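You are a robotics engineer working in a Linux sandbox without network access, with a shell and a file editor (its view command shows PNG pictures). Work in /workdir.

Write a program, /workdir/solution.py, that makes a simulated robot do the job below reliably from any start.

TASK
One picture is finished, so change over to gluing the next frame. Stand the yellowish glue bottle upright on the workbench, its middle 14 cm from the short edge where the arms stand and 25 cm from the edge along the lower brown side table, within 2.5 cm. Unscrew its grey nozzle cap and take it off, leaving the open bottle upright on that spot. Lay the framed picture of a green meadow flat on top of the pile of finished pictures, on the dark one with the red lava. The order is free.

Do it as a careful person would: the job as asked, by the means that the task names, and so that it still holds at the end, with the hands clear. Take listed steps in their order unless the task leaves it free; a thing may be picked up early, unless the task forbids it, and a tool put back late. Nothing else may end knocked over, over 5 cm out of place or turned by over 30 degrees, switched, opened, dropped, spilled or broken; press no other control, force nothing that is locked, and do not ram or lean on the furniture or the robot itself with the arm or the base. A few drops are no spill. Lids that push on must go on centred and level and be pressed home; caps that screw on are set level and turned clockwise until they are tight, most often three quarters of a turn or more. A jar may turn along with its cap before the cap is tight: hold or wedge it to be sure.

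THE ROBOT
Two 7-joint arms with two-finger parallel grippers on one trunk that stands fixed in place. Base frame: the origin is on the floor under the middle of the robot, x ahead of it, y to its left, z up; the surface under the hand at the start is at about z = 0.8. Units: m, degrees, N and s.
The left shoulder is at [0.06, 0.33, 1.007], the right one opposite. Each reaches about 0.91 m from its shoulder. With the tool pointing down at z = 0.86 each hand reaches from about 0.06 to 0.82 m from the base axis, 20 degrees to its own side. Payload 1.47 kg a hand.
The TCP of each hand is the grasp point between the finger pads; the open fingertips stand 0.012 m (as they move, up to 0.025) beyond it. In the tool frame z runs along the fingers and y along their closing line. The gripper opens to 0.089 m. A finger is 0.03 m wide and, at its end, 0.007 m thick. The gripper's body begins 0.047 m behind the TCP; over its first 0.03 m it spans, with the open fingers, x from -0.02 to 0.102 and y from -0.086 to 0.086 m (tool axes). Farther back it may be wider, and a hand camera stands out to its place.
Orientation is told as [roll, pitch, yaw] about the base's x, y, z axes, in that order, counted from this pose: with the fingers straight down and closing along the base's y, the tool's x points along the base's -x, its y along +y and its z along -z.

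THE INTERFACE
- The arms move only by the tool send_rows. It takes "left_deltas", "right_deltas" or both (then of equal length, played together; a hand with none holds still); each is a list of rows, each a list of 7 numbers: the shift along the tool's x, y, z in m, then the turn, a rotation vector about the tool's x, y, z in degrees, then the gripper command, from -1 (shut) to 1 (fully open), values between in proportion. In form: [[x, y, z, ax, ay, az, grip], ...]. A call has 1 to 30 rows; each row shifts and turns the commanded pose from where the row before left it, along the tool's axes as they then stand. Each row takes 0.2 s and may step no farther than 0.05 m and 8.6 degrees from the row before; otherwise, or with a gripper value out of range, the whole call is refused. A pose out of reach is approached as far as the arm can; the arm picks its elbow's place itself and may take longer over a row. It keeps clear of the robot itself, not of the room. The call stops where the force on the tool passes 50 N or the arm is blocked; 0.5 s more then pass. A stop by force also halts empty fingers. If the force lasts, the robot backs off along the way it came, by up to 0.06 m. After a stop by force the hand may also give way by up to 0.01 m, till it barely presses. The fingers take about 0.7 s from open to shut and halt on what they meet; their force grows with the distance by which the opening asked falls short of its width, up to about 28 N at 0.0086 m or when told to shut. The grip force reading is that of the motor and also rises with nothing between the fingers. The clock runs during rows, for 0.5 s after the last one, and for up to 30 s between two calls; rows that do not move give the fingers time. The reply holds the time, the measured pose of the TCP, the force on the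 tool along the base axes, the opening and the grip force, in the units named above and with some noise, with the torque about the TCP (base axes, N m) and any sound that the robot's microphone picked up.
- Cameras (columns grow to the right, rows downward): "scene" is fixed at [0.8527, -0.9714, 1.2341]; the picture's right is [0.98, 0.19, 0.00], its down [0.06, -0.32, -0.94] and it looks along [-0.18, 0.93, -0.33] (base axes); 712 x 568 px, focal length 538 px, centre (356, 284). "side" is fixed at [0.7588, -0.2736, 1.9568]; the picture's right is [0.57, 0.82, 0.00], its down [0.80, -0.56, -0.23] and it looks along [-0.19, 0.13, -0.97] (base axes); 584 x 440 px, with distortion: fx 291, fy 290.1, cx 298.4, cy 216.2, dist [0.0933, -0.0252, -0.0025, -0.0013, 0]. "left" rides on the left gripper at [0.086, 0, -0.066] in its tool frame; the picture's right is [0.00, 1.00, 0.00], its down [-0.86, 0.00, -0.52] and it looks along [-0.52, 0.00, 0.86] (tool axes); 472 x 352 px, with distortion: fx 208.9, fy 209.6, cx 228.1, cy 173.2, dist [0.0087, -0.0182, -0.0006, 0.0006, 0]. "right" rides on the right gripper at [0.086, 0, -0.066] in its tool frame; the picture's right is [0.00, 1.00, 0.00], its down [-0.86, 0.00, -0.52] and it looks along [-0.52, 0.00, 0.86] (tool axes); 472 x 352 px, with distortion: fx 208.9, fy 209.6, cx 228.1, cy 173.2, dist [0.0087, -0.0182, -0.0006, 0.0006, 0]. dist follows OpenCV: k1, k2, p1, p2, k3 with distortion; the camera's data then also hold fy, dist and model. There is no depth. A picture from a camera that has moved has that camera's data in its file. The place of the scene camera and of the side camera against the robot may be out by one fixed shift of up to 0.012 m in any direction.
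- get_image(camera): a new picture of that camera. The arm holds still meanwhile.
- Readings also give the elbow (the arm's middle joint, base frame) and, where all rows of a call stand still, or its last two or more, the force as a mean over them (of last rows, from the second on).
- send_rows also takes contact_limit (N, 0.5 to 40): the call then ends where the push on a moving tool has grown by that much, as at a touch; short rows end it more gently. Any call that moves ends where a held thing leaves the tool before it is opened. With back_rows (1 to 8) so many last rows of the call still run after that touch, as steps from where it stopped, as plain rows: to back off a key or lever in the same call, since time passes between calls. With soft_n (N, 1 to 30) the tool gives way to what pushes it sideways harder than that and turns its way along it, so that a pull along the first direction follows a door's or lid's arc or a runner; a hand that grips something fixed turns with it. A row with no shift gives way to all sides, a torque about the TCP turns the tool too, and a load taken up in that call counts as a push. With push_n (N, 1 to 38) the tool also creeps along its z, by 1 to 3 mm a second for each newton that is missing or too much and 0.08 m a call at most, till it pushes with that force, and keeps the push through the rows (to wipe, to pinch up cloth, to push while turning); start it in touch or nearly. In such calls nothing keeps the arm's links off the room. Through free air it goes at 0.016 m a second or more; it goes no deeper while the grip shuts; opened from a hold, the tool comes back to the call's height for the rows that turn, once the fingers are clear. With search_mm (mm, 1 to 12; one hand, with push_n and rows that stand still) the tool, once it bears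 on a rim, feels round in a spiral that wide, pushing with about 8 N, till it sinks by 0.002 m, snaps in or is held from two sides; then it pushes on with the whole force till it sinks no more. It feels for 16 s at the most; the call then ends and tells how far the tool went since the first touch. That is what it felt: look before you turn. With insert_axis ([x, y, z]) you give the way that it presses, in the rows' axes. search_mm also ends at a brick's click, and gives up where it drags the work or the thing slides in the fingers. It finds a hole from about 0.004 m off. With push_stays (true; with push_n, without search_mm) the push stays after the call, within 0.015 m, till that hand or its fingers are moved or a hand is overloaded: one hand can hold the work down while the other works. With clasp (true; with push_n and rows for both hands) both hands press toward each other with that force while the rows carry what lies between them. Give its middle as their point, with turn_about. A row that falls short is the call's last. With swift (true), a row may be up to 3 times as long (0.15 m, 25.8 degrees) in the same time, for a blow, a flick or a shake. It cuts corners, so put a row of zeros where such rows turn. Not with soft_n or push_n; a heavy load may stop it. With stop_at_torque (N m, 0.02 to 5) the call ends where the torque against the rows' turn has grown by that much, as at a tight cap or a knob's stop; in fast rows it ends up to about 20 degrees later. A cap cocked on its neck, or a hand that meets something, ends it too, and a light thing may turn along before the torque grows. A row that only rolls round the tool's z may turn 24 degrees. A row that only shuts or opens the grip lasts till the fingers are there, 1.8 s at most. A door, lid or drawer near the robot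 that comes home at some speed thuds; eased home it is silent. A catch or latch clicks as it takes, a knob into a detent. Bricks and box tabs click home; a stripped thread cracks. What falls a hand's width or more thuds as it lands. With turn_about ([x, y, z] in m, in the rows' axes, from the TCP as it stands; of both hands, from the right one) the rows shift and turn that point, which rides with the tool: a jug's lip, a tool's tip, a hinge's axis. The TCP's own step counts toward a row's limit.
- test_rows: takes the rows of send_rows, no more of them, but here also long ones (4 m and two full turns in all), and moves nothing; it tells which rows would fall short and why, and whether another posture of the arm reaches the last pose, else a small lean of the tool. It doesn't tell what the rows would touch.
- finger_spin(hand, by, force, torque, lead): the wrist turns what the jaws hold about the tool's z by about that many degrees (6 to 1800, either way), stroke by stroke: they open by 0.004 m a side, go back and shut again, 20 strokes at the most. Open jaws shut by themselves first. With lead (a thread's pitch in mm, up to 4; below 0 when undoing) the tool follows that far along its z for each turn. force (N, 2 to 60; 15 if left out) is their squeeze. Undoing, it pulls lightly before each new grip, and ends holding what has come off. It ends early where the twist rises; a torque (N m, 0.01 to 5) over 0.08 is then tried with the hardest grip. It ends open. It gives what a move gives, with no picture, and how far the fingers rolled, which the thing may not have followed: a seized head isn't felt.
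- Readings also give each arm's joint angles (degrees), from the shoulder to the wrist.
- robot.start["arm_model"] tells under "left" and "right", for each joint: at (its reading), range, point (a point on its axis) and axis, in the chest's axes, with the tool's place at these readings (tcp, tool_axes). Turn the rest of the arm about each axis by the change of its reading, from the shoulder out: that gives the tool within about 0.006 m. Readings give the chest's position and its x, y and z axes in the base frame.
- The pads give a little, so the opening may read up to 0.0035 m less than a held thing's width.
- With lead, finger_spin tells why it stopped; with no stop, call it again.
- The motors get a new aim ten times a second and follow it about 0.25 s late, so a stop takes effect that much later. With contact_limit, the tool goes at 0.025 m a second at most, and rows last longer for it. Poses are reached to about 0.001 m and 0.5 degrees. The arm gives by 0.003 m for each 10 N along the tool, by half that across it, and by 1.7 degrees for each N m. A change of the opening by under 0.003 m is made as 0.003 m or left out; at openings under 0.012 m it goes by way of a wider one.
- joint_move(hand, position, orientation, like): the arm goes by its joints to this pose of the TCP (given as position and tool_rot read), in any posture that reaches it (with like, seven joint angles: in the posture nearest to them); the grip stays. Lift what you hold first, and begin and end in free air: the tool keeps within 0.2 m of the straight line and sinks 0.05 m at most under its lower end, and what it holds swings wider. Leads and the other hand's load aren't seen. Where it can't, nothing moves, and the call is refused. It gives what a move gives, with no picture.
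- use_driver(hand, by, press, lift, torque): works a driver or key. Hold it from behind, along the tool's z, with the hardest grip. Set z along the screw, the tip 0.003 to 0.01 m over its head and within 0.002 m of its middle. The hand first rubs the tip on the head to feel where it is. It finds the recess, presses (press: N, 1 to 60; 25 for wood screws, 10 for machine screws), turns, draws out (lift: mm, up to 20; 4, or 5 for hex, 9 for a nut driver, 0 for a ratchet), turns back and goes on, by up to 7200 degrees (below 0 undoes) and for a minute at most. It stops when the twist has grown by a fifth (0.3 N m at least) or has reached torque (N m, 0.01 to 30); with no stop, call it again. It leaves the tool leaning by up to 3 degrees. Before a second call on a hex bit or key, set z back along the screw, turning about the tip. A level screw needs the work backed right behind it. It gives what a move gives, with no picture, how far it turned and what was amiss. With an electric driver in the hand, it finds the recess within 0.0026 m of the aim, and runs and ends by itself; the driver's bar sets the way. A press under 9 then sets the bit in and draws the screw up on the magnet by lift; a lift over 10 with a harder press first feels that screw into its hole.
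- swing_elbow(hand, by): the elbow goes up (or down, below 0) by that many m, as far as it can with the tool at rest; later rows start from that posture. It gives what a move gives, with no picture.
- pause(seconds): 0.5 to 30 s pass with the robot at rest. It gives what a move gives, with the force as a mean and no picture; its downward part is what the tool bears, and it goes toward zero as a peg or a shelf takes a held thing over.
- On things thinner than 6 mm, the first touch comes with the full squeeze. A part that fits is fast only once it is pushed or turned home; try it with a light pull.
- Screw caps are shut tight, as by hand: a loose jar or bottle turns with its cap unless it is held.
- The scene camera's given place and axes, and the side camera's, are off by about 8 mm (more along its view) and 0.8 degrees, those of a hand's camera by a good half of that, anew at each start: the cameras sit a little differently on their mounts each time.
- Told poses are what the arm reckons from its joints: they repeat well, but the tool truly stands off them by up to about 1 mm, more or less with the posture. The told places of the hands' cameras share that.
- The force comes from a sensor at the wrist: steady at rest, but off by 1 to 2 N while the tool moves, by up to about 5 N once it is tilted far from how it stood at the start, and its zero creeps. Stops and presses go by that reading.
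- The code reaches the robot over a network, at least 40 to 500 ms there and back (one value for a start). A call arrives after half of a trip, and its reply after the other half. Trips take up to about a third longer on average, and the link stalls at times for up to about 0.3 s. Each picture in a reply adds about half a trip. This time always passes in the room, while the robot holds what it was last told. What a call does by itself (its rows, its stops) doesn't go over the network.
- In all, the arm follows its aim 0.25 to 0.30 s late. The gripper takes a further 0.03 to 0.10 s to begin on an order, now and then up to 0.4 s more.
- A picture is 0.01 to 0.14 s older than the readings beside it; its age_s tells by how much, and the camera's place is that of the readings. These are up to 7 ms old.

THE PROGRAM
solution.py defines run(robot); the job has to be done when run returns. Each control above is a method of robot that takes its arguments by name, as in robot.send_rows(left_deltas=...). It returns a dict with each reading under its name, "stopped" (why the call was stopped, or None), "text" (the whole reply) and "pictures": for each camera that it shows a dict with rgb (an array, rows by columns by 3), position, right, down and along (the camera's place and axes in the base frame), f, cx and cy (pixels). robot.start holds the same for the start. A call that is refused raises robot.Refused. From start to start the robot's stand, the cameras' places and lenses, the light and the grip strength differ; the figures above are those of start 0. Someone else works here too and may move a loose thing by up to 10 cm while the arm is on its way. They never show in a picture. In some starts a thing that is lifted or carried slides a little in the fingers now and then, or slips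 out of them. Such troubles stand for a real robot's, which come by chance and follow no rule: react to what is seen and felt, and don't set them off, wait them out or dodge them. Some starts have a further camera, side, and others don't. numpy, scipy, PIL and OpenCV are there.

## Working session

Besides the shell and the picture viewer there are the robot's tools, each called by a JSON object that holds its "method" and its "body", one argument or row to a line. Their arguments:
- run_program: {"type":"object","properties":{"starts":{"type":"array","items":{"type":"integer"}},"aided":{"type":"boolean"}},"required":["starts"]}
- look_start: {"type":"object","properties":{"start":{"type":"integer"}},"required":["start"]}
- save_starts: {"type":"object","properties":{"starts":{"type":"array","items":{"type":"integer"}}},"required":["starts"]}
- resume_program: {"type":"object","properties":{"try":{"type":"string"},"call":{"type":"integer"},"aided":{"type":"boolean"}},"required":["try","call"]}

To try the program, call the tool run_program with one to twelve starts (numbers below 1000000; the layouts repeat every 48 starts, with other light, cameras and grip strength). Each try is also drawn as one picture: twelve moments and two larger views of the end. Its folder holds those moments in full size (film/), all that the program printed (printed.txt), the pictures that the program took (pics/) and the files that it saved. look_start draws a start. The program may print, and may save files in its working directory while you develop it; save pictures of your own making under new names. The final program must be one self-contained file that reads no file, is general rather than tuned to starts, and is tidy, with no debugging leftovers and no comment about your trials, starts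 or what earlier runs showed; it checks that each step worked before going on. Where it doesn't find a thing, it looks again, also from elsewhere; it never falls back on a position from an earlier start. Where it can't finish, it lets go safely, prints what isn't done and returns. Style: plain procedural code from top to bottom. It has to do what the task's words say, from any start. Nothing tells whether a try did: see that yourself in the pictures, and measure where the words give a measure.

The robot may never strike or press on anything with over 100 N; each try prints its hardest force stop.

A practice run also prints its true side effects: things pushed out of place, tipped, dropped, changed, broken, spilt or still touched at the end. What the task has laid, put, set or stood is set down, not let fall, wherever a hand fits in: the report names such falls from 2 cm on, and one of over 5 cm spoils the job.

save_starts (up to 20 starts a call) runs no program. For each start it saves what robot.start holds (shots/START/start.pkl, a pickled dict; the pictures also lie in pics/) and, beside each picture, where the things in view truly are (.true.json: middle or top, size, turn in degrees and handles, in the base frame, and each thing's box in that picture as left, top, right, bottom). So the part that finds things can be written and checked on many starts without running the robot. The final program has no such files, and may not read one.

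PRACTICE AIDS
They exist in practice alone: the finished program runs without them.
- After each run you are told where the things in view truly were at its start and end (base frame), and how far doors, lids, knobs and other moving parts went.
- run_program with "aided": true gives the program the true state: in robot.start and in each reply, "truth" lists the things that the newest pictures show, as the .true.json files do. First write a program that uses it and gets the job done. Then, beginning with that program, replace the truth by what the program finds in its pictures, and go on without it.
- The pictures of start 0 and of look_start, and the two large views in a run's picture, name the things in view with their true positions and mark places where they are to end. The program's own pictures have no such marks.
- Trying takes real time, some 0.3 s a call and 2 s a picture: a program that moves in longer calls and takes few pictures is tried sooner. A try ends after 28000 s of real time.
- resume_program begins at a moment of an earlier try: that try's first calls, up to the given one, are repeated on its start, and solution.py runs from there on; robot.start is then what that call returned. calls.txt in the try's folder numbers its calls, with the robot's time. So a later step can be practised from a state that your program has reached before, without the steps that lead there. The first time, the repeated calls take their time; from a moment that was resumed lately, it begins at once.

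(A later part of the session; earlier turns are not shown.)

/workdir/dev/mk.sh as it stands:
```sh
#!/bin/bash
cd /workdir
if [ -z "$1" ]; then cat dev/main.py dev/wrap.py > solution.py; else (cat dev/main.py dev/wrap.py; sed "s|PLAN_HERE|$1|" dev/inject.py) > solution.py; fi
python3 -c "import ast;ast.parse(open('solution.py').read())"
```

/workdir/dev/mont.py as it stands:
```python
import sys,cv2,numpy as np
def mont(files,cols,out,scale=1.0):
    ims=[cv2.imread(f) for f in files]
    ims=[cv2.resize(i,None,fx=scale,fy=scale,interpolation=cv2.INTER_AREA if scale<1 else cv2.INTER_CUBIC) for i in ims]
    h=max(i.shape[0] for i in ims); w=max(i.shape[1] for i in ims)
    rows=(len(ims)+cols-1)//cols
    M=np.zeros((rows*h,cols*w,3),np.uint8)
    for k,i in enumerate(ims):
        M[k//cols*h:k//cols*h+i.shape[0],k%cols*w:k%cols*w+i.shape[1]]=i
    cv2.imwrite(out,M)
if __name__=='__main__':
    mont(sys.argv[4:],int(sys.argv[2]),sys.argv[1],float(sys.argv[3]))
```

{"method": "run_program", "body": {
  "starts": [30001,41234,52347,63456,74561,85678,96789,107890,218901,329012,440123,551235]
}}

```text
start 30001: the program ran to its end; ended at 237 s after 124 calls; force stops 0; side effects: none; picture: runs/036_start30001/film.png
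truly, at the start (base frame, m): glue bottle middle [0.375, 0.146, 0.834], turned -26.0 degrees; workbench front top [0.39, -0.03, 0.8], turned -90.0 degrees; framed meadow picture middle [0.68, 0.19, 0.877], turned -90.0 degrees; framed volcano picture middle [0.828, -0.202, 0.877], turned -86.0 degrees; nozzle cap middle [0.415, 0.229, 0.834], turned -26.0 degrees; empty picture frame middle [0.338, 0.144, 0.811], turned -92.0 degrees; staple gun middle [0.376, -0.366, 0.811], turned -73.0 degrees; staple magazine middle [0.412, -0.386, 0.811], slid to 0.0003 (shut 0.0, open 0.09); board offcut middle [0.443, -0.383, 0.801], turned -90.0 degrees; staple gun lever middle [0.332, -0.368, 0.811], turned to -0.0 degrees (shut 0.0, open 26.0); magazine catch middle [0.406, -0.429, 0.811], turned to -0.0 degrees (shut 0.0, open 28.0); framed night sky picture middle [0.777, -0.194, 0.855], turned -90.0 degrees; framed lagoon picture middle [0.768, -0.198, 0.833], turned -1.0 degrees; framed sunset picture middle [0.78, -0.2, 0.811], turned 0.0 degrees; pine test block middle [0.68, 0.19, 0.817], turned -90.0 degrees
truly, at the end (base frame, m): glue bottle middle [0.349, -0.168, 0.866], turned 169.0 degrees; workbench front top [0.39, -0.03, 0.8], turned -90.0 degrees; framed meadow picture middle [0.828, -0.202, 0.899], turned -86.0 degrees; framed volcano picture middle [0.828, -0.202, 0.877], turned -86.0 degrees; magazine catch middle [0.406, -0.429, 0.811], turned to -0.0 degrees (shut 0.0, open 28.0); packing tape roll middle [0.361, -0.538, 0.799], turned -90.0 degrees; staple magazine middle [0.412, -0.386, 0.811], slid to 0.0003 (shut 0.0, open 0.09); staple gun lever middle [0.332, -0.368, 0.811], turned to -0.0 degrees (shut 0.0, open 26.0); staple gun middle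 [0.376, -0.366, 0.811], turned -73.0 degrees; board offcut middle [0.443, -0.383, 0.801], turned -90.0 degrees; board offcut middle [0.369, -0.493, 0.776], turned -90.0 degrees; moulding chip middle [0.408, -0.525, 0.777], turned -90.0 degrees; staple box middle [0.513, -0.518, 0.789], turned 179.0 degrees
truly, parts that move: staple magazine slides from 0 (shut) to 90 (open) mm: 0.3 at the start, 0.3 to 0.3 on the way, 0.3 at the end; staple gun lever turns from 0 (shut) to 26 (open) degrees: -0 at the start, -0 to -0 on the way, -0 at the end; magazine catch turns from 0 (shut) to 28 (open) degrees: -0 at the start, -0 to -0 on the way, -0 at the end
Done: the meadow picture lies on the pile and the open bottle stands on its spot.

start 41234: the program ran to its end; ended at 252 s after 137 calls; force stops 0; side effects: none; picture: runs/036_start41234/film.png
truly, at the start (base frame, m): glue bottle middle [0.425, 0.146, 0.834], turned -26.0 degrees; workbench front top [0.44, -0.03, 0.8], turned -90.0 degrees; framed meadow picture middle [0.73, 0.19, 0.877], turned -90.0 degrees; framed volcano picture middle [0.878, -0.201, 0.877], turned -86.0 degrees; nozzle cap middle [0.464, 0.229, 0.834], turned -26.0 degrees; empty picture frame middle [0.387, 0.144, 0.811], turned -92.0 degrees; staple gun middle [0.426, -0.366, 0.811], turned -73.0 degrees; staple gun lever middle [0.382, -0.368, 0.811], turned to -0.0 degrees (shut 0.0, open 26.0); staple magazine middle [0.462, -0.386, 0.811], slid to 0.0003 (shut 0.0, open 0.09); board offcut middle [0.493, -0.383, 0.801], turned -90.0 degrees
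truly, at the end (base frame, m): glue bottle middle [0.399, -0.169, 0.866], turned 169.0 degrees; workbench front top [0.44, -0.03, 0.8], turned -90.0 degrees; framed meadow picture middle [0.878, -0.201, 0.899], turned -86.0 degrees; framed volcano picture middle [0.878, -0.201, 0.877], turned -86.0 degrees; magazine catch middle [0.456, -0.429, 0.811], turned to -0.0 degrees (shut 0.0, open 28.0); packing tape roll middle [0.411, -0.538, 0.799], turned -90.0 degrees; staple gun lever middle [0.382, -0.368, 0.811], turned to -0.0 degrees (shut 0.0, open 26.0); staple magazine middle [0.462, -0.386, 0.811], slid to 0.0003 (shut 0.0, open 0.09); staple gun middle [0.426, -0.366, 0.811], turned -73.0 degrees; board offcut middle [0.419, -0.493, 0.776], turned -90.0 degrees; staple box middle [0.563, -0.518, 0.789], turned 179.0 degrees
truly, parts that move: staple gun lever turns from 0 (shut) to 26 (open) degrees: -0 at the start, -0 to -0 on the way, -0 at the end; staple magazine slides from 0 (shut) to 90 (open) mm: 0.3 at the start, 0.3 to 0.3 on the way, 0.3 at the end; magazine catch turns from 0 (shut) to 28 (open) degrees: -0 at the start, -0 to -0 on the way, -0 at the end
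The cap is off, but it slipped out of the fingers and lies where it fell.
Done: the meadow picture lies on the pile and the open bottle stands on its spot.

start 52347: the program ran to its end; ended at 270 s after 124 calls; force stops 0; side effects: none; picture: runs/036_start52347/film.png
truly, at the start (base frame, m): glue bottle middle [0.425, 0.146, 0.834], turned -26.0 degrees; workbench front top [0.44, -0.03, 0.8], turned -90.0 degrees; framed meadow picture middle [0.73, 0.19, 0.877], turned -90.0 degrees; framed volcano picture middle [0.878, -0.202, 0.877], turned -86.0 degrees; nozzle cap middle [0.465, 0.229, 0.834], turned -26.0 degrees; empty picture frame middle [0.388, 0.144, 0.811], turned -92.0 degrees; staple gun middle [0.426, -0.366, 0.811], turned -73.0 degrees; staple gun lever middle [0.382, -0.368, 0.811], turned to -0.0 degrees (shut 0.0, open 26.0); staple magazine middle [0.462, -0.386, 0.811], slid to 0.0003 (shut 0.0, open 0.09); board offcut middle [0.493, -0.383, 0.801], turned -90.0 degrees; magazine catch middle [0.456, -0.429, 0.811], turned to -0.0 degrees (shut 0.0, open 28.0); board offcut middle [0.419, -0.493, 0.776], turned -90.0 degrees; framed night sky picture middle [0.827, -0.194, 0.855], turned -90.0 degrees; framed lagoon picture middle [0.818, -0.198, 0.833], turned -1.0 degrees
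truly, at the end (base frame, m): glue bottle middle [0.396, -0.167, 0.866], turned 168.0 degrees; workbench front top [0.44, -0.03, 0.8], turned -90.0 degrees; framed meadow picture middle [0.878, -0.203, 0.899], turned -86.0 degrees; framed volcano picture middle [0.878, -0.202, 0.877], turned -86.0 degrees; magazine catch middle [0.456, -0.429, 0.811], turned to -0.0 degrees (shut 0.0, open 28.0); packing tape roll middle [0.411, -0.538, 0.799], turned -90.0 degrees; staple gun lever middle [0.382, -0.368, 0.811], turned to -0.0 degrees (shut 0.0, open 26.0); staple magazine middle [0.462, -0.386, 0.811], slid to 0.0003 (shut 0.0, open 0.09); staple gun middle [0.426, -0.366, 0.811], turned -73.0 degrees; board offcut middle [0.419, -0.493, 0.776], turned -90.0 degrees; board offcut middle [0.493, -0.383, 0.801], turned -90.0 degrees; moulding chip middle [0.458, -0.525, 0.777], turned -90.0 degrees
truly, parts that move: staple gun lever turns from 0 (shut) to 26 (open) degrees: -0 at the start, -0 to -0 on the way, -0 at the end; staple magazine slides from 0 (shut) to 90 (open) mm: 0.3 at the start, 0.3 to 0.3 on the way, 0.3 at the end; magazine catch turns from 0 (shut) to 28 (open) degrees: -0 at the start, -0 to -0 on the way, -0 at the end
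Done: the meadow picture lies on the pile and the open bottle stands on its spot.

start 63456: the program ran to its end; ended at 254 s after 132 calls; force stops 0; side effects: none; picture: runs/036_start63456/film.png
truly, at the start (base frame, m): glue bottle middle [0.475, 0.146, 0.834], turned -26.0 degrees; workbench front top [0.49, -0.03, 0.8], turned -90.0 degrees; framed meadow picture middle [0.78, 0.19, 0.877], turned -90.0 degrees; framed volcano picture middle [0.928, -0.202, 0.877], turned -86.0 degrees; nozzle cap middle [0.515, 0.229, 0.834], turned -26.0 degrees; empty picture frame middle [0.438, 0.144, 0.811], turned -92.0 degrees; staple gun middle [0.476, -0.366, 0.811], turned -73.0 degrees; staple gun lever middle [0.432, -0.368, 0.811], turned to -0.0 degrees (shut 0.0, open 26.0); staple magazine middle [0.512, -0.386, 0.811], slid to 0.0003 (shut 0.0, open 0.09); board offcut middle [0.543, -0.383, 0.801], turned -90.0 degrees; magazine catch middle [0.506, -0.429, 0.811], turned to -0.0 degrees (shut 0.0, open 28.0)
truly, at the end (base frame, m): glue bottle middle [0.448, -0.17, 0.866], turned 169.0 degrees; workbench front top [0.49, -0.03, 0.8], turned -90.0 degrees; framed meadow picture middle [0.928, -0.201, 0.899], turned -86.0 degrees; framed volcano picture middle [0.929, -0.202, 0.877], turned -86.0 degrees; packing tape roll middle [0.461, -0.538, 0.799], turned -90.0 degrees; staple gun lever middle [0.432, -0.368, 0.811], turned to -0.0 degrees (shut 0.0, open 26.0); magazine catch middle [0.506, -0.429, 0.811], turned to -0.0 degrees (shut 0.0, open 28.0); staple magazine middle [0.512, -0.386, 0.811], slid to 0.0003 (shut 0.0, open 0.09); staple gun middle [0.476, -0.366, 0.811], turned -73.0 degrees; board offcut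 middle [0.469, -0.493, 0.776], turned -90.0 degrees; moulding chip middle [0.508, -0.525, 0.777], turned -90.0 degrees; board offcut middle [0.543, -0.383, 0.801], turned -90.0 degrees
truly, parts that move: staple gun lever turns from 0 (shut) to 26 (open) degrees: -0 at the start, -0 to -0 on the way, -0 at the end; staple magazine slides from 0 (shut) to 90 (open) mm: 0.3 at the start, 0.3 to 0.3 on the way, 0.3 at the end; magazine catch turns from 0 (shut) to 28 (open) degrees: -0 at the start, -0 to -0 on the way, -0 at the end
Done: the meadow picture lies on the pile and the open bottle stands on its spot.

start 74561: the program ran to its end; ended at 259 s after 133 calls; force stops 0; side effects: none; picture: runs/036_start74561/film.png
truly, at the start (base frame, m): glue bottle middle [0.425, 0.146, 0.834], turned -26.0 degrees; workbench front top [0.44, -0.03, 0.8], turned -90.0 degrees; framed meadow picture middle [0.73, 0.19, 0.877], turned -90.0 degrees; framed volcano picture middle [0.878, -0.202, 0.877], turned -86.0 degrees; nozzle cap middle [0.465, 0.229, 0.834], turned -26.0 degrees; empty picture frame middle [0.388, 0.144, 0.811], turned -92.0 degrees; staple gun middle [0.426, -0.366, 0.811], turned -73.0 degrees; staple gun lever middle [0.382, -0.368, 0.811], turned to -0.0 degrees (shut 0.0, open 26.0); staple magazine middle [0.462, -0.386, 0.811], slid to 0.0003 (shut 0.0, open 0.09); board offcut middle [0.493, -0.383, 0.801], turned -90.0 degrees; magazine catch middle [0.456, -0.429, 0.811], turned to -0.0 degrees (shut 0.0, open 28.0)
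truly, at the end (base frame, m): glue bottle middle [0.398, -0.168, 0.866], turned 168.0 degrees; workbench front top [0.44, -0.03, 0.8], turned -90.0 degrees; framed meadow picture middle [0.878, -0.202, 0.899], turned -86.0 degrees; framed volcano picture middle [0.878, -0.202, 0.877], turned -86.0 degrees; magazine catch middle [0.456, -0.429, 0.811], turned to -0.0 degrees (shut 0.0, open 28.0); packing tape roll middle [0.411, -0.538, 0.799], turned -90.0 degrees; staple gun lever middle [0.382, -0.368, 0.811], turned to -0.0 degrees (shut 0.0, open 26.0); staple magazine middle [0.462, -0.386, 0.811], slid to 0.0003 (shut 0.0, open 0.09); staple gun middle [0.426, -0.366, 0.811], turned -73.0 degrees; board offcut middle [0.419, -0.493, 0.776], turned -90.0 degrees; staple box middle [0.563, -0.518, 0.789], turned 179.0 degrees
truly, parts that move: staple gun lever turns from 0 (shut) to 26 (open) degrees: -0 at the start, -0 to -0 on the way, -0 at the end; staple magazine slides from 0 (shut) to 90 (open) mm: 0.3 at the start, 0.3 to 0.3 on the way, 0.3 at the end; magazine catch turns from 0 (shut) to 28 (open) degrees: -0 at the start, -0 to -0 on the way, -0 at the end
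Done: the meadow picture lies on the pile and the open bottle stands on its spot.

start 85678: the program ran to its end; ended at 306 s after 144 calls; force stops 0; side effects: none; picture: runs/036_start85678/film.png
truly, at the start (base frame, m): glue bottle middle [0.425, 0.146, 0.834], turned -26.0 degrees; workbench front top [0.44, -0.03, 0.8], turned -90.0 degrees; framed meadow picture middle [0.73, 0.19, 0.877], turned -90.0 degrees; framed volcano picture middle [0.878, -0.202, 0.877], turned -86.0 degrees; nozzle cap middle [0.465, 0.229, 0.834], turned -26.0 degrees; empty picture frame middle [0.388, 0.144, 0.811], turned -92.0 degrees; staple gun middle [0.426, -0.366, 0.811], turned -73.0 degrees; staple gun lever middle [0.382, -0.368, 0.811], turned to -0.0 degrees (shut 0.0, open 26.0); staple magazine middle [0.462, -0.386, 0.811], slid to 0.0003 (shut 0.0, open 0.09); board offcut middle [0.493, -0.383, 0.801], turned -90.0 degrees; magazine catch middle [0.456, -0.429, 0.811], turned to -0.0 degrees (shut 0.0, open 28.0)
truly, at the end (base frame, m): glue bottle middle [0.399, -0.17, 0.866], turned 168.0 degrees; workbench front top [0.44, -0.03, 0.8], turned -90.0 degrees; framed meadow picture middle [0.903, -0.203, 0.899], turned -88.0 degrees; framed volcano picture middle [0.898, -0.203, 0.877], turned -88.0 degrees; magazine catch middle [0.456, -0.429, 0.811], turned to -0.0 degrees (shut 0.0, open 28.0); packing tape roll middle [0.411, -0.538, 0.799], turned -90.0 degrees; staple gun lever middle [0.382, -0.368, 0.811], turned to -0.0 degrees (shut 0.0, open 26.0); staple magazine middle [0.462, -0.386, 0.811], slid to 0.0003 (shut 0.0, open 0.09); staple gun middle [0.426, -0.366, 0.811], turned -73.0 degrees; board offcut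 middle [0.419, -0.493, 0.776], turned -90.0 degrees
truly, parts that move: staple gun lever turns from 0 (shut) to 26 (open) degrees: -0 at the start, -0 to -0 on the way, -0 at the end; staple magazine slides from 0 (shut) to 90 (open) mm: 0.3 at the start, 0.3 to 0.3 on the way, 0.3 at the end; magazine catch turns from 0 (shut) to 28 (open) degrees: -0 at the start, -0 to -0 on the way, -0 at the end
Done: the meadow picture lies on the pile and the open bottle stands on its spot.

start 96789: the program ran to its end; ended at 258 s after 133 calls; force stops 0; side effects: none; picture: runs/036_start96789/film.png
truly, at the start (base frame, m): glue bottle middle [0.375, 0.146, 0.834], turned -26.0 degrees; workbench front top [0.39, -0.03, 0.8], turned -90.0 degrees; framed meadow picture middle [0.68, 0.19, 0.877], turned -90.0 degrees; framed volcano picture middle [0.828, -0.202, 0.877], turned -86.0 degrees; nozzle cap middle [0.415, 0.229, 0.834], turned -26.0 degrees; empty picture frame middle [0.338, 0.144, 0.811], turned -92.0 degrees; staple gun middle [0.376, -0.366, 0.811], turned -73.0 degrees; staple gun lever middle [0.332, -0.368, 0.811], turned to -0.0 degrees (shut 0.0, open 26.0); staple magazine middle [0.412, -0.386, 0.811], slid to 0.0003 (shut 0.0, open 0.09); board offcut middle [0.443, -0.383, 0.801], turned -90.0 degrees; magazine catch middle [0.406, -0.429, 0.811], turned to -0.0 degrees (shut 0.0, open 28.0); pine test block middle [0.68, 0.19, 0.817], turned -90.0 degrees
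truly, at the end (base frame, m): glue bottle middle [0.35, -0.167, 0.866], turned 169.0 degrees; workbench front top [0.39, -0.03, 0.8], turned -90.0 degrees; framed meadow picture middle [0.827, -0.201, 0.899], turned -86.0 degrees; framed volcano picture middle [0.829, -0.202, 0.877], turned -86.0 degrees; magazine catch middle [0.406, -0.429, 0.811], turned to -0.0 degrees (shut 0.0, open 28.0); packing tape roll middle [0.361, -0.538, 0.799], turned -90.0 degrees; staple magazine middle [0.412, -0.386, 0.811], slid to 0.0003 (shut 0.0, open 0.09); staple gun lever middle [0.332, -0.368, 0.811], turned to -0.0 degrees (shut 0.0, open 26.0); staple gun middle [0.376, -0.366, 0.811], turned -73.0 degrees; board offcut middle [0.443, -0.383, 0.801], turned -90.0 degrees; board offcut middle [0.369, -0.493, 0.776], turned -90.0 degrees; moulding chip middle [0.408, -0.525, 0.777], turned -90.0 degrees; staple box middle [0.513, -0.518, 0.789], turned 179.0 degrees
truly, parts that move: staple gun lever turns from 0 (shut) to 26 (open) degrees: -0 at the start, -0 to -0 on the way, -0 at the end; staple magazine slides from 0 (shut) to 90 (open) mm: 0.3 at the start, 0.3 to 0.3 on the way, 0.3 at the end; magazine catch turns from 0 (shut) to 28 (open) degrees: -0 at the start, -0 to -0 on the way, -0 at the end
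Done: the meadow picture lies on the pile and the open bottle stands on its spot.

start 107890: the program ran to its end; ended at 315 s after 144 calls; force stops 0; side effects: harm booked: stray glue ml (glue bottle, law frame: 0 to 3.29); picture: runs/036_start107890/film.png
truly, at the start (base frame, m): glue bottle middle [0.425, 0.146, 0.834], turned -26.0 degrees; workbench front top [0.44, -0.03, 0.8], turned -90.0 degrees; framed meadow picture middle [0.73, 0.19, 0.877], turned -90.0 degrees; framed volcano picture middle [0.878, -0.202, 0.877], turned -86.0 degrees; nozzle cap middle [0.465, 0.229, 0.834], turned -26.0 degrees; empty picture frame middle [0.388, 0.144, 0.811], turned -92.0 degrees; staple gun middle [0.426, -0.366, 0.811], turned -73.0 degrees; pine test block middle [0.73, 0.19, 0.817], turned -90.0 degrees; staple gun lever middle [0.382, -0.368, 0.811], turned to -0.0 degrees (shut 0.0, open 26.0); staple magazine middle [0.462, -0.386, 0.811], slid to 0.0003 (shut 0.0, open 0.09); board offcut middle [0.493, -0.383, 0.801], turned -90.0 degrees
truly, at the end (base frame, m): glue bottle middle [0.398, -0.169, 0.866], turned 107.0 degrees; workbench front top [0.44, -0.03, 0.8], turned -90.0 degrees; framed meadow picture middle [0.88, -0.202, 0.899], turned -86.0 degrees; framed volcano picture middle [0.878, -0.202, 0.877], turned -86.0 degrees; magazine catch middle [0.456, -0.429, 0.811], turned to -0.0 degrees (shut 0.0, open 28.0); packing tape roll middle [0.411, -0.538, 0.799], turned -90.0 degrees; staple gun lever middle [0.382, -0.368, 0.811], turned to -0.0 degrees (shut 0.0, open 26.0); staple magazine middle [0.462, -0.386, 0.811], slid to 0.0003 (shut 0.0, open 0.09); staple gun middle [0.426, -0.366, 0.811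], turned -73.0 degrees; board offcut middle [0.419, -0.493, 0.776], turned -90.0 degrees; board offcut middle [0.493, -0.383, 0.801], turned -90.0 degrees; moulding chip middle [0.458, -0.525, 0.777], turned -90.0 degrees
truly, parts that move: staple gun lever turns from 0 (shut) to 26 (open) degrees: -0 at the start, -0 to -0 on the way, -0 at the end; staple magazine slides from 0 (shut) to 90 (open) mm: 0.3 at the start, 0.3 to 0.3 on the way, 0.3 at the end; magazine catch turns from 0 (shut) to 28 (open) degrees: -0 at the start, -0 to -0 on the way, -0 at the end
Done: the meadow picture lies on the pile and the open bottle stands on its spot.

start 218901: the program ran to its end; ended at 259 s after 124 calls; force stops 0; side effects: none; picture: runs/036_start218901/film.png
truly, at the start (base frame, m): glue bottle middle [0.375, 0.146, 0.834], turned -26.0 degrees; workbench front top [0.39, -0.03, 0.8], turned -90.0 degrees; framed meadow picture middle [0.68, 0.19, 0.877], turned -90.0 degrees; framed volcano picture middle [0.828, -0.202, 0.877], turned -86.0 degrees; nozzle cap middle [0.415, 0.229, 0.834], turned -26.0 degrees; empty picture frame middle [0.338, 0.144, 0.811], turned -92.0 degrees; pine test block middle [0.68, 0.19, 0.817], turned -90.0 degrees; staple gun middle [0.376, -0.366, 0.811], turned -73.0 degrees; staple gun lever middle [0.332, -0.368, 0.811], turned to -0.0 degrees (shut 0.0, open 26.0); staple magazine middle [0.412, -0.386, 0.811], slid to 0.0003 (shut 0.0, open 0.09)
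truly, at the end (base frame, m): glue bottle middle [0.347, -0.168, 0.866], turned 169.0 degrees; workbench front top [0.39, -0.03, 0.8], turned -90.0 degrees; framed meadow picture middle [0.828, -0.202, 0.899], turned -86.0 degrees; framed volcano picture middle [0.828, -0.202, 0.877], turned -86.0 degrees; magazine catch middle [0.406, -0.429, 0.811], turned to -0.0 degrees (shut 0.0, open 28.0); packing tape roll middle [0.361, -0.538, 0.799], turned -90.0 degrees; staple magazine middle [0.412, -0.386, 0.811], slid to 0.0003 (shut 0.0, open 0.09); staple gun lever middle [0.332, -0.368, 0.811], turned to -0.0 degrees (shut 0.0, open 26.0); staple gun middle [0.376, -0.366, 0.811], turned -73.0 degrees; board offcut middle [0.443, -0.383, 0.801], turned -90.0 degrees; board offcut middle [0.369, -0.493, 0.776], turned -90.0 degrees; moulding chip middle [0.408, -0.525, 0.777], turned -90.0 degrees; staple box middle [0.513, -0.518, 0.789], turned 179.0 degrees
truly, parts that move: staple gun lever turns from 0 (shut) to 26 (open) degrees: -0 at the start, -0 to -0 on the way, -0 at the end; staple magazine slides from 0 (shut) to 90 (open) mm: 0.3 at the start, 0.3 to 0.3 on the way, 0.3 at the end; magazine catch turns from 0 (shut) to 28 (open) degrees: -0 at the start, -0 to -0 on the way, -0 at the end
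Done: the meadow picture lies on the pile and the open bottle stands on its spot.

start 329012: the program ran to its end; ended at 312 s after 163 calls; force stops 0; side effects: none; picture: runs/036_start329012/film.png
truly, at the start (base frame, m): glue bottle middle [0.425, 0.146, 0.834], turned -26.0 degrees; workbench front top [0.44, -0.03, 0.8], turned -90.0 degrees; framed meadow picture middle [0.73, 0.19, 0.877], turned -90.0 degrees; framed volcano picture middle [0.878, -0.202, 0.877], turned -86.0 degrees; nozzle cap middle [0.465, 0.229, 0.834], turned -26.0 degrees; empty picture frame middle [0.388, 0.144, 0.811], turned -92.0 degrees; staple gun middle [0.426, -0.366, 0.811], turned -73.0 degrees; staple gun lever middle [0.382, -0.368, 0.811], turned to -0.0 degrees (shut 0.0, open 26.0); staple magazine middle [0.462, -0.386, 0.811], slid to 0.0003 (shut 0.0, open 0.09); board offcut middle [0.493, -0.383, 0.801], turned -90.0 degrees; magazine catch middle [0.456, -0.429, 0.811], turned to -0.0 degrees (shut 0.0, open 28.0)
truly, at the end (base frame, m): glue bottle middle [0.397, -0.169, 0.866], turned -176.0 degrees; workbench front top [0.44, -0.03, 0.8], turned -90.0 degrees; framed meadow picture middle [0.879, -0.203, 0.899], turned -86.0 degrees; framed volcano picture middle [0.878, -0.202, 0.877], turned -86.0 degrees; magazine catch middle [0.456, -0.429, 0.811], turned to -0.0 degrees (shut 0.0, open 28.0); packing tape roll middle [0.411, -0.538, 0.799], turned -90.0 degrees; staple gun lever middle [0.382, -0.368, 0.811], turned to -0.0 degrees (shut 0.0, open 26.0); staple magazine middle [0.462, -0.386, 0.811], slid to 0.0003 (shut 0.0, open 0.09); staple gun middle [0.426, -0.366, 0.811], turned -73.0 degrees; board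 offcut middle [0.419, -0.493, 0.776], turned -90.0 degrees; board offcut middle [0.493, -0.383, 0.801], turned -90.0 degrees; moulding chip middle [0.458, -0.525, 0.777], turned -90.0 degrees; staple box middle [0.563, -0.518, 0.789], turned 179.0 degrees
truly, parts that move: staple gun lever turns from 0 (shut) to 26 (open) degrees: -0 at the start, -0 to -0 on the way, -0 at the end; staple magazine slides from 0 (shut) to 90 (open) mm: 0.3 at the start, 0.3 to 0.3 on the way, 0.3 at the end; magazine catch turns from 0 (shut) to 28 (open) degrees: -0 at the start, -0 to -0 on the way, -0 at the end
Done: the meadow picture lies on the pile and the open bottle stands on its spot.

start 440123: the program ran to its end; ended at 310 s after 153 calls; force stops 0; side effects: none; picture: runs/036_start440123/film.png
truly, at the start (base frame, m): glue bottle middle [0.425, 0.146, 0.834], turned -26.0 degrees; workbench front top [0.44, -0.03, 0.8], turned -90.0 degrees; framed meadow picture middle [0.73, 0.19, 0.877], turned -90.0 degrees; framed volcano picture middle [0.878, -0.202, 0.877], turned -86.0 degrees; nozzle cap middle [0.465, 0.229, 0.834], turned -26.0 degrees; empty picture frame middle [0.388, 0.144, 0.811], turned -92.0 degrees; staple gun middle [0.426, -0.366, 0.811], turned -73.0 degrees; staple gun lever middle [0.382, -0.368, 0.811], turned to -0.0 degrees (shut 0.0, open 26.0); staple magazine middle [0.462, -0.386, 0.811], slid to 0.0003 (shut 0.0, open 0.09)
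truly, at the end (base frame, m): glue bottle middle [0.396, -0.168, 0.866], turned -161.0 degrees; workbench front top [0.44, -0.03, 0.8], turned -90.0 degrees; framed meadow picture middle [0.879, -0.203, 0.899], turned -86.0 degrees; framed volcano picture middle [0.878, -0.202, 0.877], turned -86.0 degrees; magazine catch middle [0.456, -0.429, 0.811], turned to -0.0 degrees (shut 0.0, open 28.0); packing tape roll middle [0.411, -0.538, 0.799], turned -90.0 degrees; staple gun lever middle [0.382, -0.368, 0.811], turned to -0.0 degrees (shut 0.0, open 26.0); staple magazine middle [0.462, -0.386, 0.811], slid to 0.0003 (shut 0.0, open 0.09); staple gun middle [0.426, -0.366, 0.811], turned -73.0 degrees; board offcut middle [0.419, -0.493, 0.776], turned -90.0 degrees; board offcut middle [0.493, -0.383, 0.801], turned -90.0 degrees
truly, parts that move: staple gun lever turns from 0 (shut) to 26 (open) degrees: -0 at the start, -0 to -0 on the way, -0 at the end; staple magazine slides from 0 (shut) to 90 (open) mm: 0.3 at the start, 0.3 to 0.3 on the way, 0.3 at the end; magazine catch turns from 0 (shut) to 28 (open) degrees: -0 at the start, -0 to -0 on the way, -0 at the end
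Done: the meadow picture lies on the pile and the open bottle stands on its spot.

start 551235: the program ran to its end; ended at 329 s after 163 calls; force stops 0; side effects: none; picture: runs/036_start551235/film.png
truly, at the start (base frame, m): glue bottle middle [0.475, 0.146, 0.834], turned -26.0 degrees; workbench front top [0.49, -0.03, 0.8], turned -90.0 degrees; framed meadow picture middle [0.78, 0.19, 0.877], turned -90.0 degrees; framed volcano picture middle [0.928, -0.202, 0.877], turned -86.0 degrees; nozzle cap middle [0.515, 0.229, 0.834], turned -26.0 degrees; empty picture frame middle [0.438, 0.144, 0.811], turned -92.0 degrees; staple gun middle [0.476, -0.366, 0.811], turned -73.0 degrees; staple gun lever middle [0.432, -0.368, 0.811], turned to -0.0 degrees (shut 0.0, open 26.0); staple magazine middle [0.512, -0.386, 0.811], slid to 0.0003 (shut 0.0, open 0.09); board offcut middle [0.543, -0.383, 0.801], turned -90.0 degrees; magazine catch middle [0.506, -0.429, 0.811], turned to -0.0 degrees (shut 0.0, open 28.0)
truly, at the end (base frame, m): glue bottle middle [0.449, -0.169, 0.866], turned -148.0 degrees; workbench front top [0.49, -0.03, 0.8], turned -90.0 degrees; framed meadow picture middle [0.925, -0.203, 0.899], turned -85.0 degrees; framed volcano picture middle [0.928, -0.202, 0.877], turned -86.0 degrees; packing tape roll middle [0.461, -0.538, 0.799], turned -90.0 degrees; staple gun lever middle [0.432, -0.368, 0.811], turned to -0.0 degrees (shut 0.0, open 26.0); magazine catch middle [0.506, -0.429, 0.811], turned to -0.0 degrees (shut 0.0, open 28.0); staple magazine middle [0.512, -0.386, 0.811], slid to 0.0003 (shut 0.0, open 0.09); staple gun middle [0.476, -0.366, 0.811], turned -73.0 degrees; board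 offcut middle [0.469, -0.493, 0.776], turned -90.0 degrees; moulding chip middle [0.508, -0.525, 0.777], turned -90.0 degrees; board offcut middle [0.543, -0.383, 0.801], turned -90.0 degrees
truly, parts that move: staple gun lever turns from 0 (shut) to 26 (open) degrees: -0 at the start, -0 to -0 on the way, -0 at the end; staple magazine slides from 0 (shut) to 90 (open) mm: 0.3 at the start, 0.3 to 0.3 on the way, 0.3 at the end; magazine catch turns from 0 (shut) to 28 (open) degrees: -0 at the start, -0 to -0 on the way, -0 at the end
Done: the meadow picture lies on the pile and the open bottle stands on its spot.
```

View /workdir/runs/036_start107890/film.png

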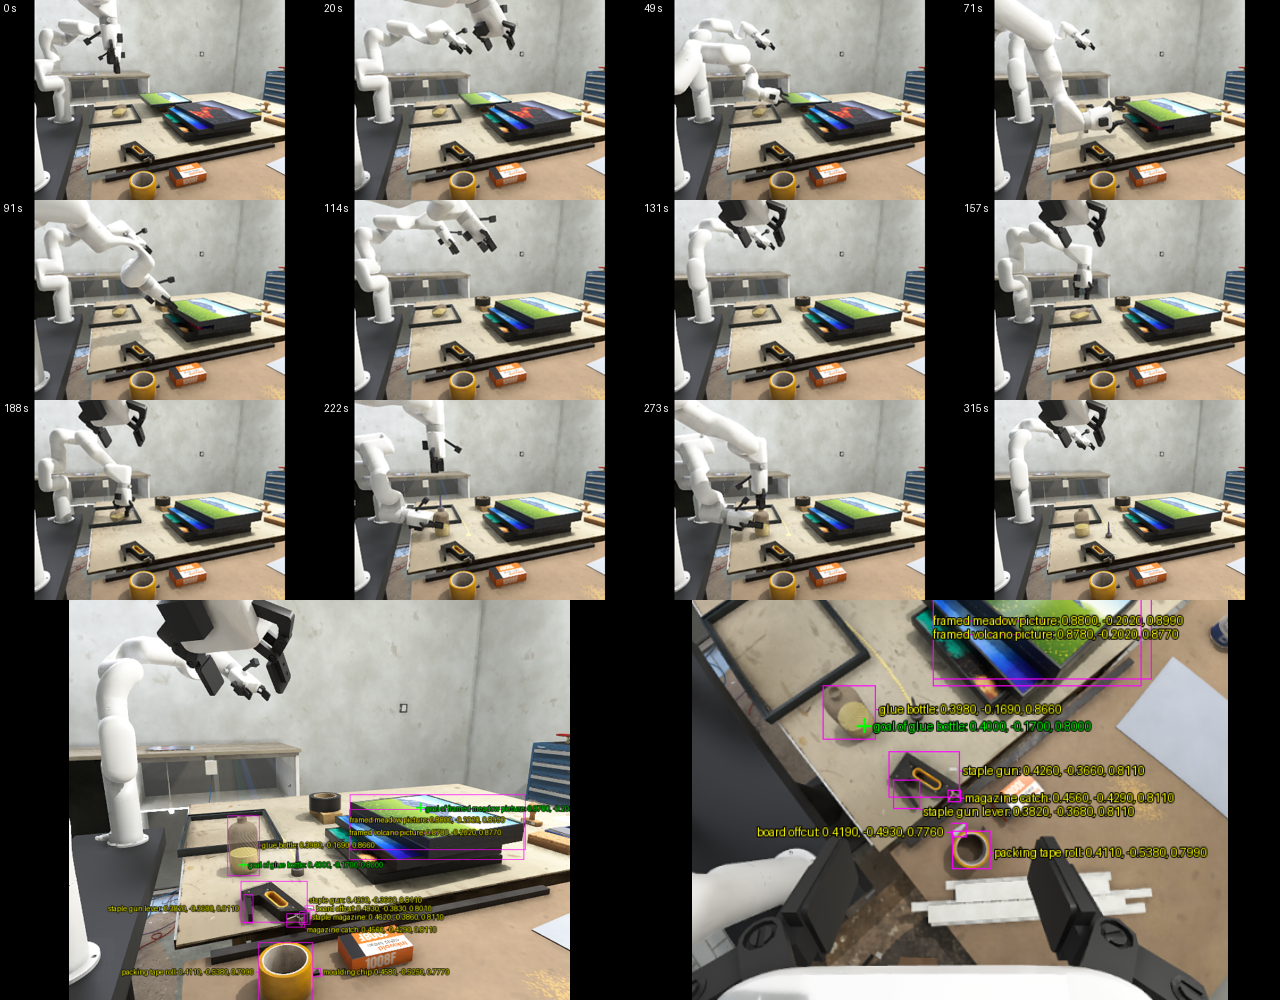

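```bash
cd /workdir && sed -n 56,112p runs/036_start107890/calls.txt | tr '\n' ';'; echo; ls runs/036_start107890/pics/*.png | xargs -n1 basename | tr '\n' ' '; echo; sed -n 17,75p runs/036_start85678/calls.txt | tr '\n' ';'; cp solution.py dev/final_v2.py; dev/mk.sh
```

```text
56 125.4 s joint_move;57 128.0 s joint_move;58 128.4 s get_image;59 131.2 s joint_move;60 131.6 s get_image;61 135.4 s joint_move;62 135.8 s get_image;63 139.8 s joint_move;64 140.2 s get_image;65 142.1 s send_rows;66 142.4 s get_image;67 144.7 s send_rows;68 147.9 s send_rows;69 149.7 s send_rows;70 151.0 s send_rows;71 153.1 s send_rows;72 155.5 s send_rows;73 157.4 s send_rows;74 159.2 s send_rows;75 163.3 s joint_move;76 164.7 s send_rows;77 167.3 s joint_move;78 167.7 s get_image;79 170.5 s joint_move;80 170.8 s get_image;81 174.7 s joint_move;82 175.1 s get_image;83 178.3 s joint_move;84 178.8 s get_image;85 180.7 s send_rows;86 181.0 s get_image;87 183.2 s send_rows;88 186.3 s send_rows;89 188.3 s send_rows;90 189.7 s send_rows;91 192.7 s send_rows;92 196.0 s send_rows;93 199.3 s send_rows;94 201.3 s joint_move;95 201.7 s get_image;96 203.5 s send_rows;97 203.9 s get_image;98 205.7 s send_rows;99 206.0 s get_image;100 207.9 s send_rows;101 210.6 s send_rows;102 212.0 s send_rows;103 213.5 s send_rows;104 215.5 s send_rows;105 219.9 s joint_move;106 220.2 s get_image;107 222.3 s send_rows;108 222.6 s get_image;109 224.6 s send_rows;110 225.0 s get_image;111 226.9 s send_rows;112 228.8 s send_rows;
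000_left.png 000_right.png 000_scene.png 000_side.png 002_right.png 005_right.png 007_right.png 010_left.png 012_left.png 015_left.png 017_right.png 021_left.png 024_left.png 043_right.png 044_left.png 046_left.png 049_left.png 062_right.png 064_left.png 067_left.png 069_left.png 074_right.png 077_right.png 079_left.png 082_left.png 084_left.png 099_right.png 101_right.png 103_left.png 106_left.png 108_left.png 119_right.png 121_right.png 123_right.png 131_right.png 134_right.png 136_right.png 173_right.png 175_right.png 
17 33.3 s get_image;18 41.3 s send_rows;19 41.6 s get_image;20 44.9 s send_rows;21 46.5 s send_rows;22 48.2 s send_rows;23 50.6 s send_rows;24 57.1 s send_rows;25 62.5 s send_rows;26 63.5 s send_rows;27 65.1 s send_rows;28 66.2 s send_rows;29 68.0 s send_rows;30 70.3 s send_rows;31 73.4 s joint_move;32 74.8 s send_rows;33 75.0 s get_image;34 75.4 s get_image;35 78.7 s joint_move;36 79.0 s get_image;37 81.4 s joint_move;38 81.6 s get_image;39 86.4 s joint_move;40 88.0 s send_rows;41 90.5 s send_rows;42 92.5 s send_rows;43 96.4 s send_rows;44 97.4 s send_rows;45 99.1 s send_rows;46 100.9 s send_rows;47 102.7 s joint_move;48 103.0 s get_image;49 105.8 s joint_move;50 106.1 s get_image;51 109.4 s joint_move;52 109.6 s get_image;53 112.0 s joint_move;54 112.3 s get_image;55 117.3 s joint_move;56 120.8 s joint_move;57 121.0 s get_image;58 128.1 s send_rows;59 128.3 s get_image;60 131.6 s send_rows;61 133.2 s send_rows;62 134.9 s send_rows;63 136.7 s send_rows;64 138.1 s send_rows;65 139.8 s send_rows;66 142.2 s send_rows;67 146.0 s joint_move;68 147.6 s send_rows;69 147.8 s get_image;70 148.2 s get_image;71 151.5 s joint_move;72 151.7 s get_image;73 154.1 s joint_move;74 154.4 s get_image;75 159.3 s joint_move;
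```

{"method": "run_program", "body": {
  "starts": [107890,85678],
  "aided": true
}}

```text
start 107890: the program ran to its end; ended at 280 s after 128 calls; force stops 0; side effects: none; picture: runs/037_start107890/film.png
truly, at the start (base frame, m): glue bottle middle [0.425, 0.146, 0.834], turned -26.0 degrees; workbench front top [0.44, -0.03, 0.8], turned -90.0 degrees; framed meadow picture middle [0.73, 0.19, 0.877], turned -90.0 degrees; framed volcano picture middle [0.878, -0.202, 0.877], turned -86.0 degrees; nozzle cap middle [0.465, 0.229, 0.834], turned -26.0 degrees; empty picture frame middle [0.388, 0.144, 0.811], turned -92.0 degrees; staple gun middle [0.426, -0.366, 0.811], turned -73.0 degrees; pine test block middle [0.73, 0.19, 0.817], turned -90.0 degrees; staple gun lever middle [0.382, -0.368, 0.811], turned to -0.0 degrees (shut 0.0, open 26.0); staple magazine middle [0.462, -0.386, 0.811], slid to 0.0003 (shut 0.0, open 0.09); board offcut middle [0.493, -0.383, 0.801], turned -90.0 degrees
truly, at the end (base frame, m): glue bottle middle [0.396, -0.168, 0.866], turned 167.0 degrees; workbench front top [0.44, -0.03, 0.8], turned -90.0 degrees; framed meadow picture middle [0.88, -0.203, 0.899], turned -86.0 degrees; framed volcano picture middle [0.878, -0.202, 0.877], turned -86.0 degrees; magazine catch middle [0.456, -0.429, 0.811], turned to -0.0 degrees (shut 0.0, open 28.0); packing tape roll middle [0.411, -0.538, 0.799], turned -90.0 degrees; staple gun lever middle [0.382, -0.368, 0.811], turned to -0.0 degrees (shut 0.0, open 26.0); staple magazine middle [0.462, -0.386, 0.811], slid to 0.0003 (shut 0.0, open 0.09); staple gun middle [0.426, -0.366, 0.811], turned -73.0 degrees; board offcut middle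 [0.419, -0.493, 0.776], turned -90.0 degrees; board offcut middle [0.493, -0.383, 0.801], turned -90.0 degrees; moulding chip middle [0.458, -0.525, 0.777], turned -90.0 degrees
truly, parts that move: staple gun lever turns from 0 (shut) to 26 (open) degrees: -0 at the start, -0 to -0 on the way, -0 at the end; staple magazine slides from 0 (shut) to 90 (open) mm: 0.3 at the start, 0.3 to 0.3 on the way, 0.3 at the end; magazine catch turns from 0 (shut) to 28 (open) degrees: -0 at the start, -0 to -0 on the way, -0 at the end
The cap is off, but it slipped out of the fingers and lies where it fell.
Done: the meadow picture lies on the pile and the open bottle stands on its spot.

start 85678: the program ran to its end; ended at 258 s after 124 calls; force stops 0; side effects: none; picture: runs/037_start85678/film.png
truly, at the start (base frame, m): glue bottle middle [0.425, 0.146, 0.834], turned -26.0 degrees; workbench front top [0.44, -0.03, 0.8], turned -90.0 degrees; framed meadow picture middle [0.73, 0.19, 0.877], turned -90.0 degrees; framed volcano picture middle [0.878, -0.202, 0.877], turned -86.0 degrees; nozzle cap middle [0.465, 0.229, 0.834], turned -26.0 degrees; empty picture frame middle [0.388, 0.144, 0.811], turned -92.0 degrees; staple gun middle [0.426, -0.366, 0.811], turned -73.0 degrees; staple gun lever middle [0.382, -0.368, 0.811], turned to -0.0 degrees (shut 0.0, open 26.0); staple magazine middle [0.462, -0.386, 0.811], slid to 0.0003 (shut 0.0, open 0.09); board offcut middle [0.493, -0.383, 0.801], turned -90.0 degrees; magazine catch middle [0.456, -0.429, 0.811], turned to -0.0 degrees (shut 0.0, open 28.0)
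truly, at the end (base frame, m): glue bottle middle [0.399, -0.171, 0.866], turned 167.0 degrees; workbench front top [0.44, -0.03, 0.8], turned -90.0 degrees; framed meadow picture middle [0.879, -0.202, 0.899], turned -86.0 degrees; framed volcano picture middle [0.879, -0.202, 0.877], turned -86.0 degrees; magazine catch middle [0.456, -0.429, 0.811], turned to -0.0 degrees (shut 0.0, open 28.0); packing tape roll middle [0.411, -0.538, 0.799], turned -90.0 degrees; staple gun lever middle [0.382, -0.368, 0.811], turned to -0.0 degrees (shut 0.0, open 26.0); staple magazine middle [0.462, -0.386, 0.811], slid to 0.0003 (shut 0.0, open 0.09); staple gun middle [0.426, -0.366, 0.811], turned -73.0 degrees; board offcut middle [0.419, -0.493, 0.776], turned -90.0 degrees
truly, parts that move: staple gun lever turns from 0 (shut) to 26 (open) degrees: -0 at the start, -0 to -0 on the way, -0 at the end; staple magazine slides from 0 (shut) to 90 (open) mm: 0.3 at the start, 0.3 to 0.3 on the way, 0.3 at the end; magazine catch turns from 0 (shut) to 28 (open) degrees: -0 at the start, -0 to -0 on the way, -0 at the end
Done: the meadow picture lies on the pile and the open bottle stands on its spot.
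```

```bash
cd /workdir && P=runs/036_start107890/pics; python3 dev/mont.py dev/m.png 3 1.1 $P/082_left.png $P/084_left.png $P/101_right.png $P/106_left.png $P/108_left.png $P/119_right.png $P/121_right.png $P/173_right.png $P/175_right.png; cat > solution.py <<'EOF'
def run(robot):
    s = robot.start
    print({k: s[k] for k in ("clock", "left_position", "left_tool_rot", "left_opening", "left_grasp_force", "left_force", "left_moment", "stopped")})
    r = robot.get_image(camera="left")
    print([t for t in r.get("truth", []) if "cap" in t["name"] or "bottle" in t["name"]])
EOF
```

```text
(no output)
```

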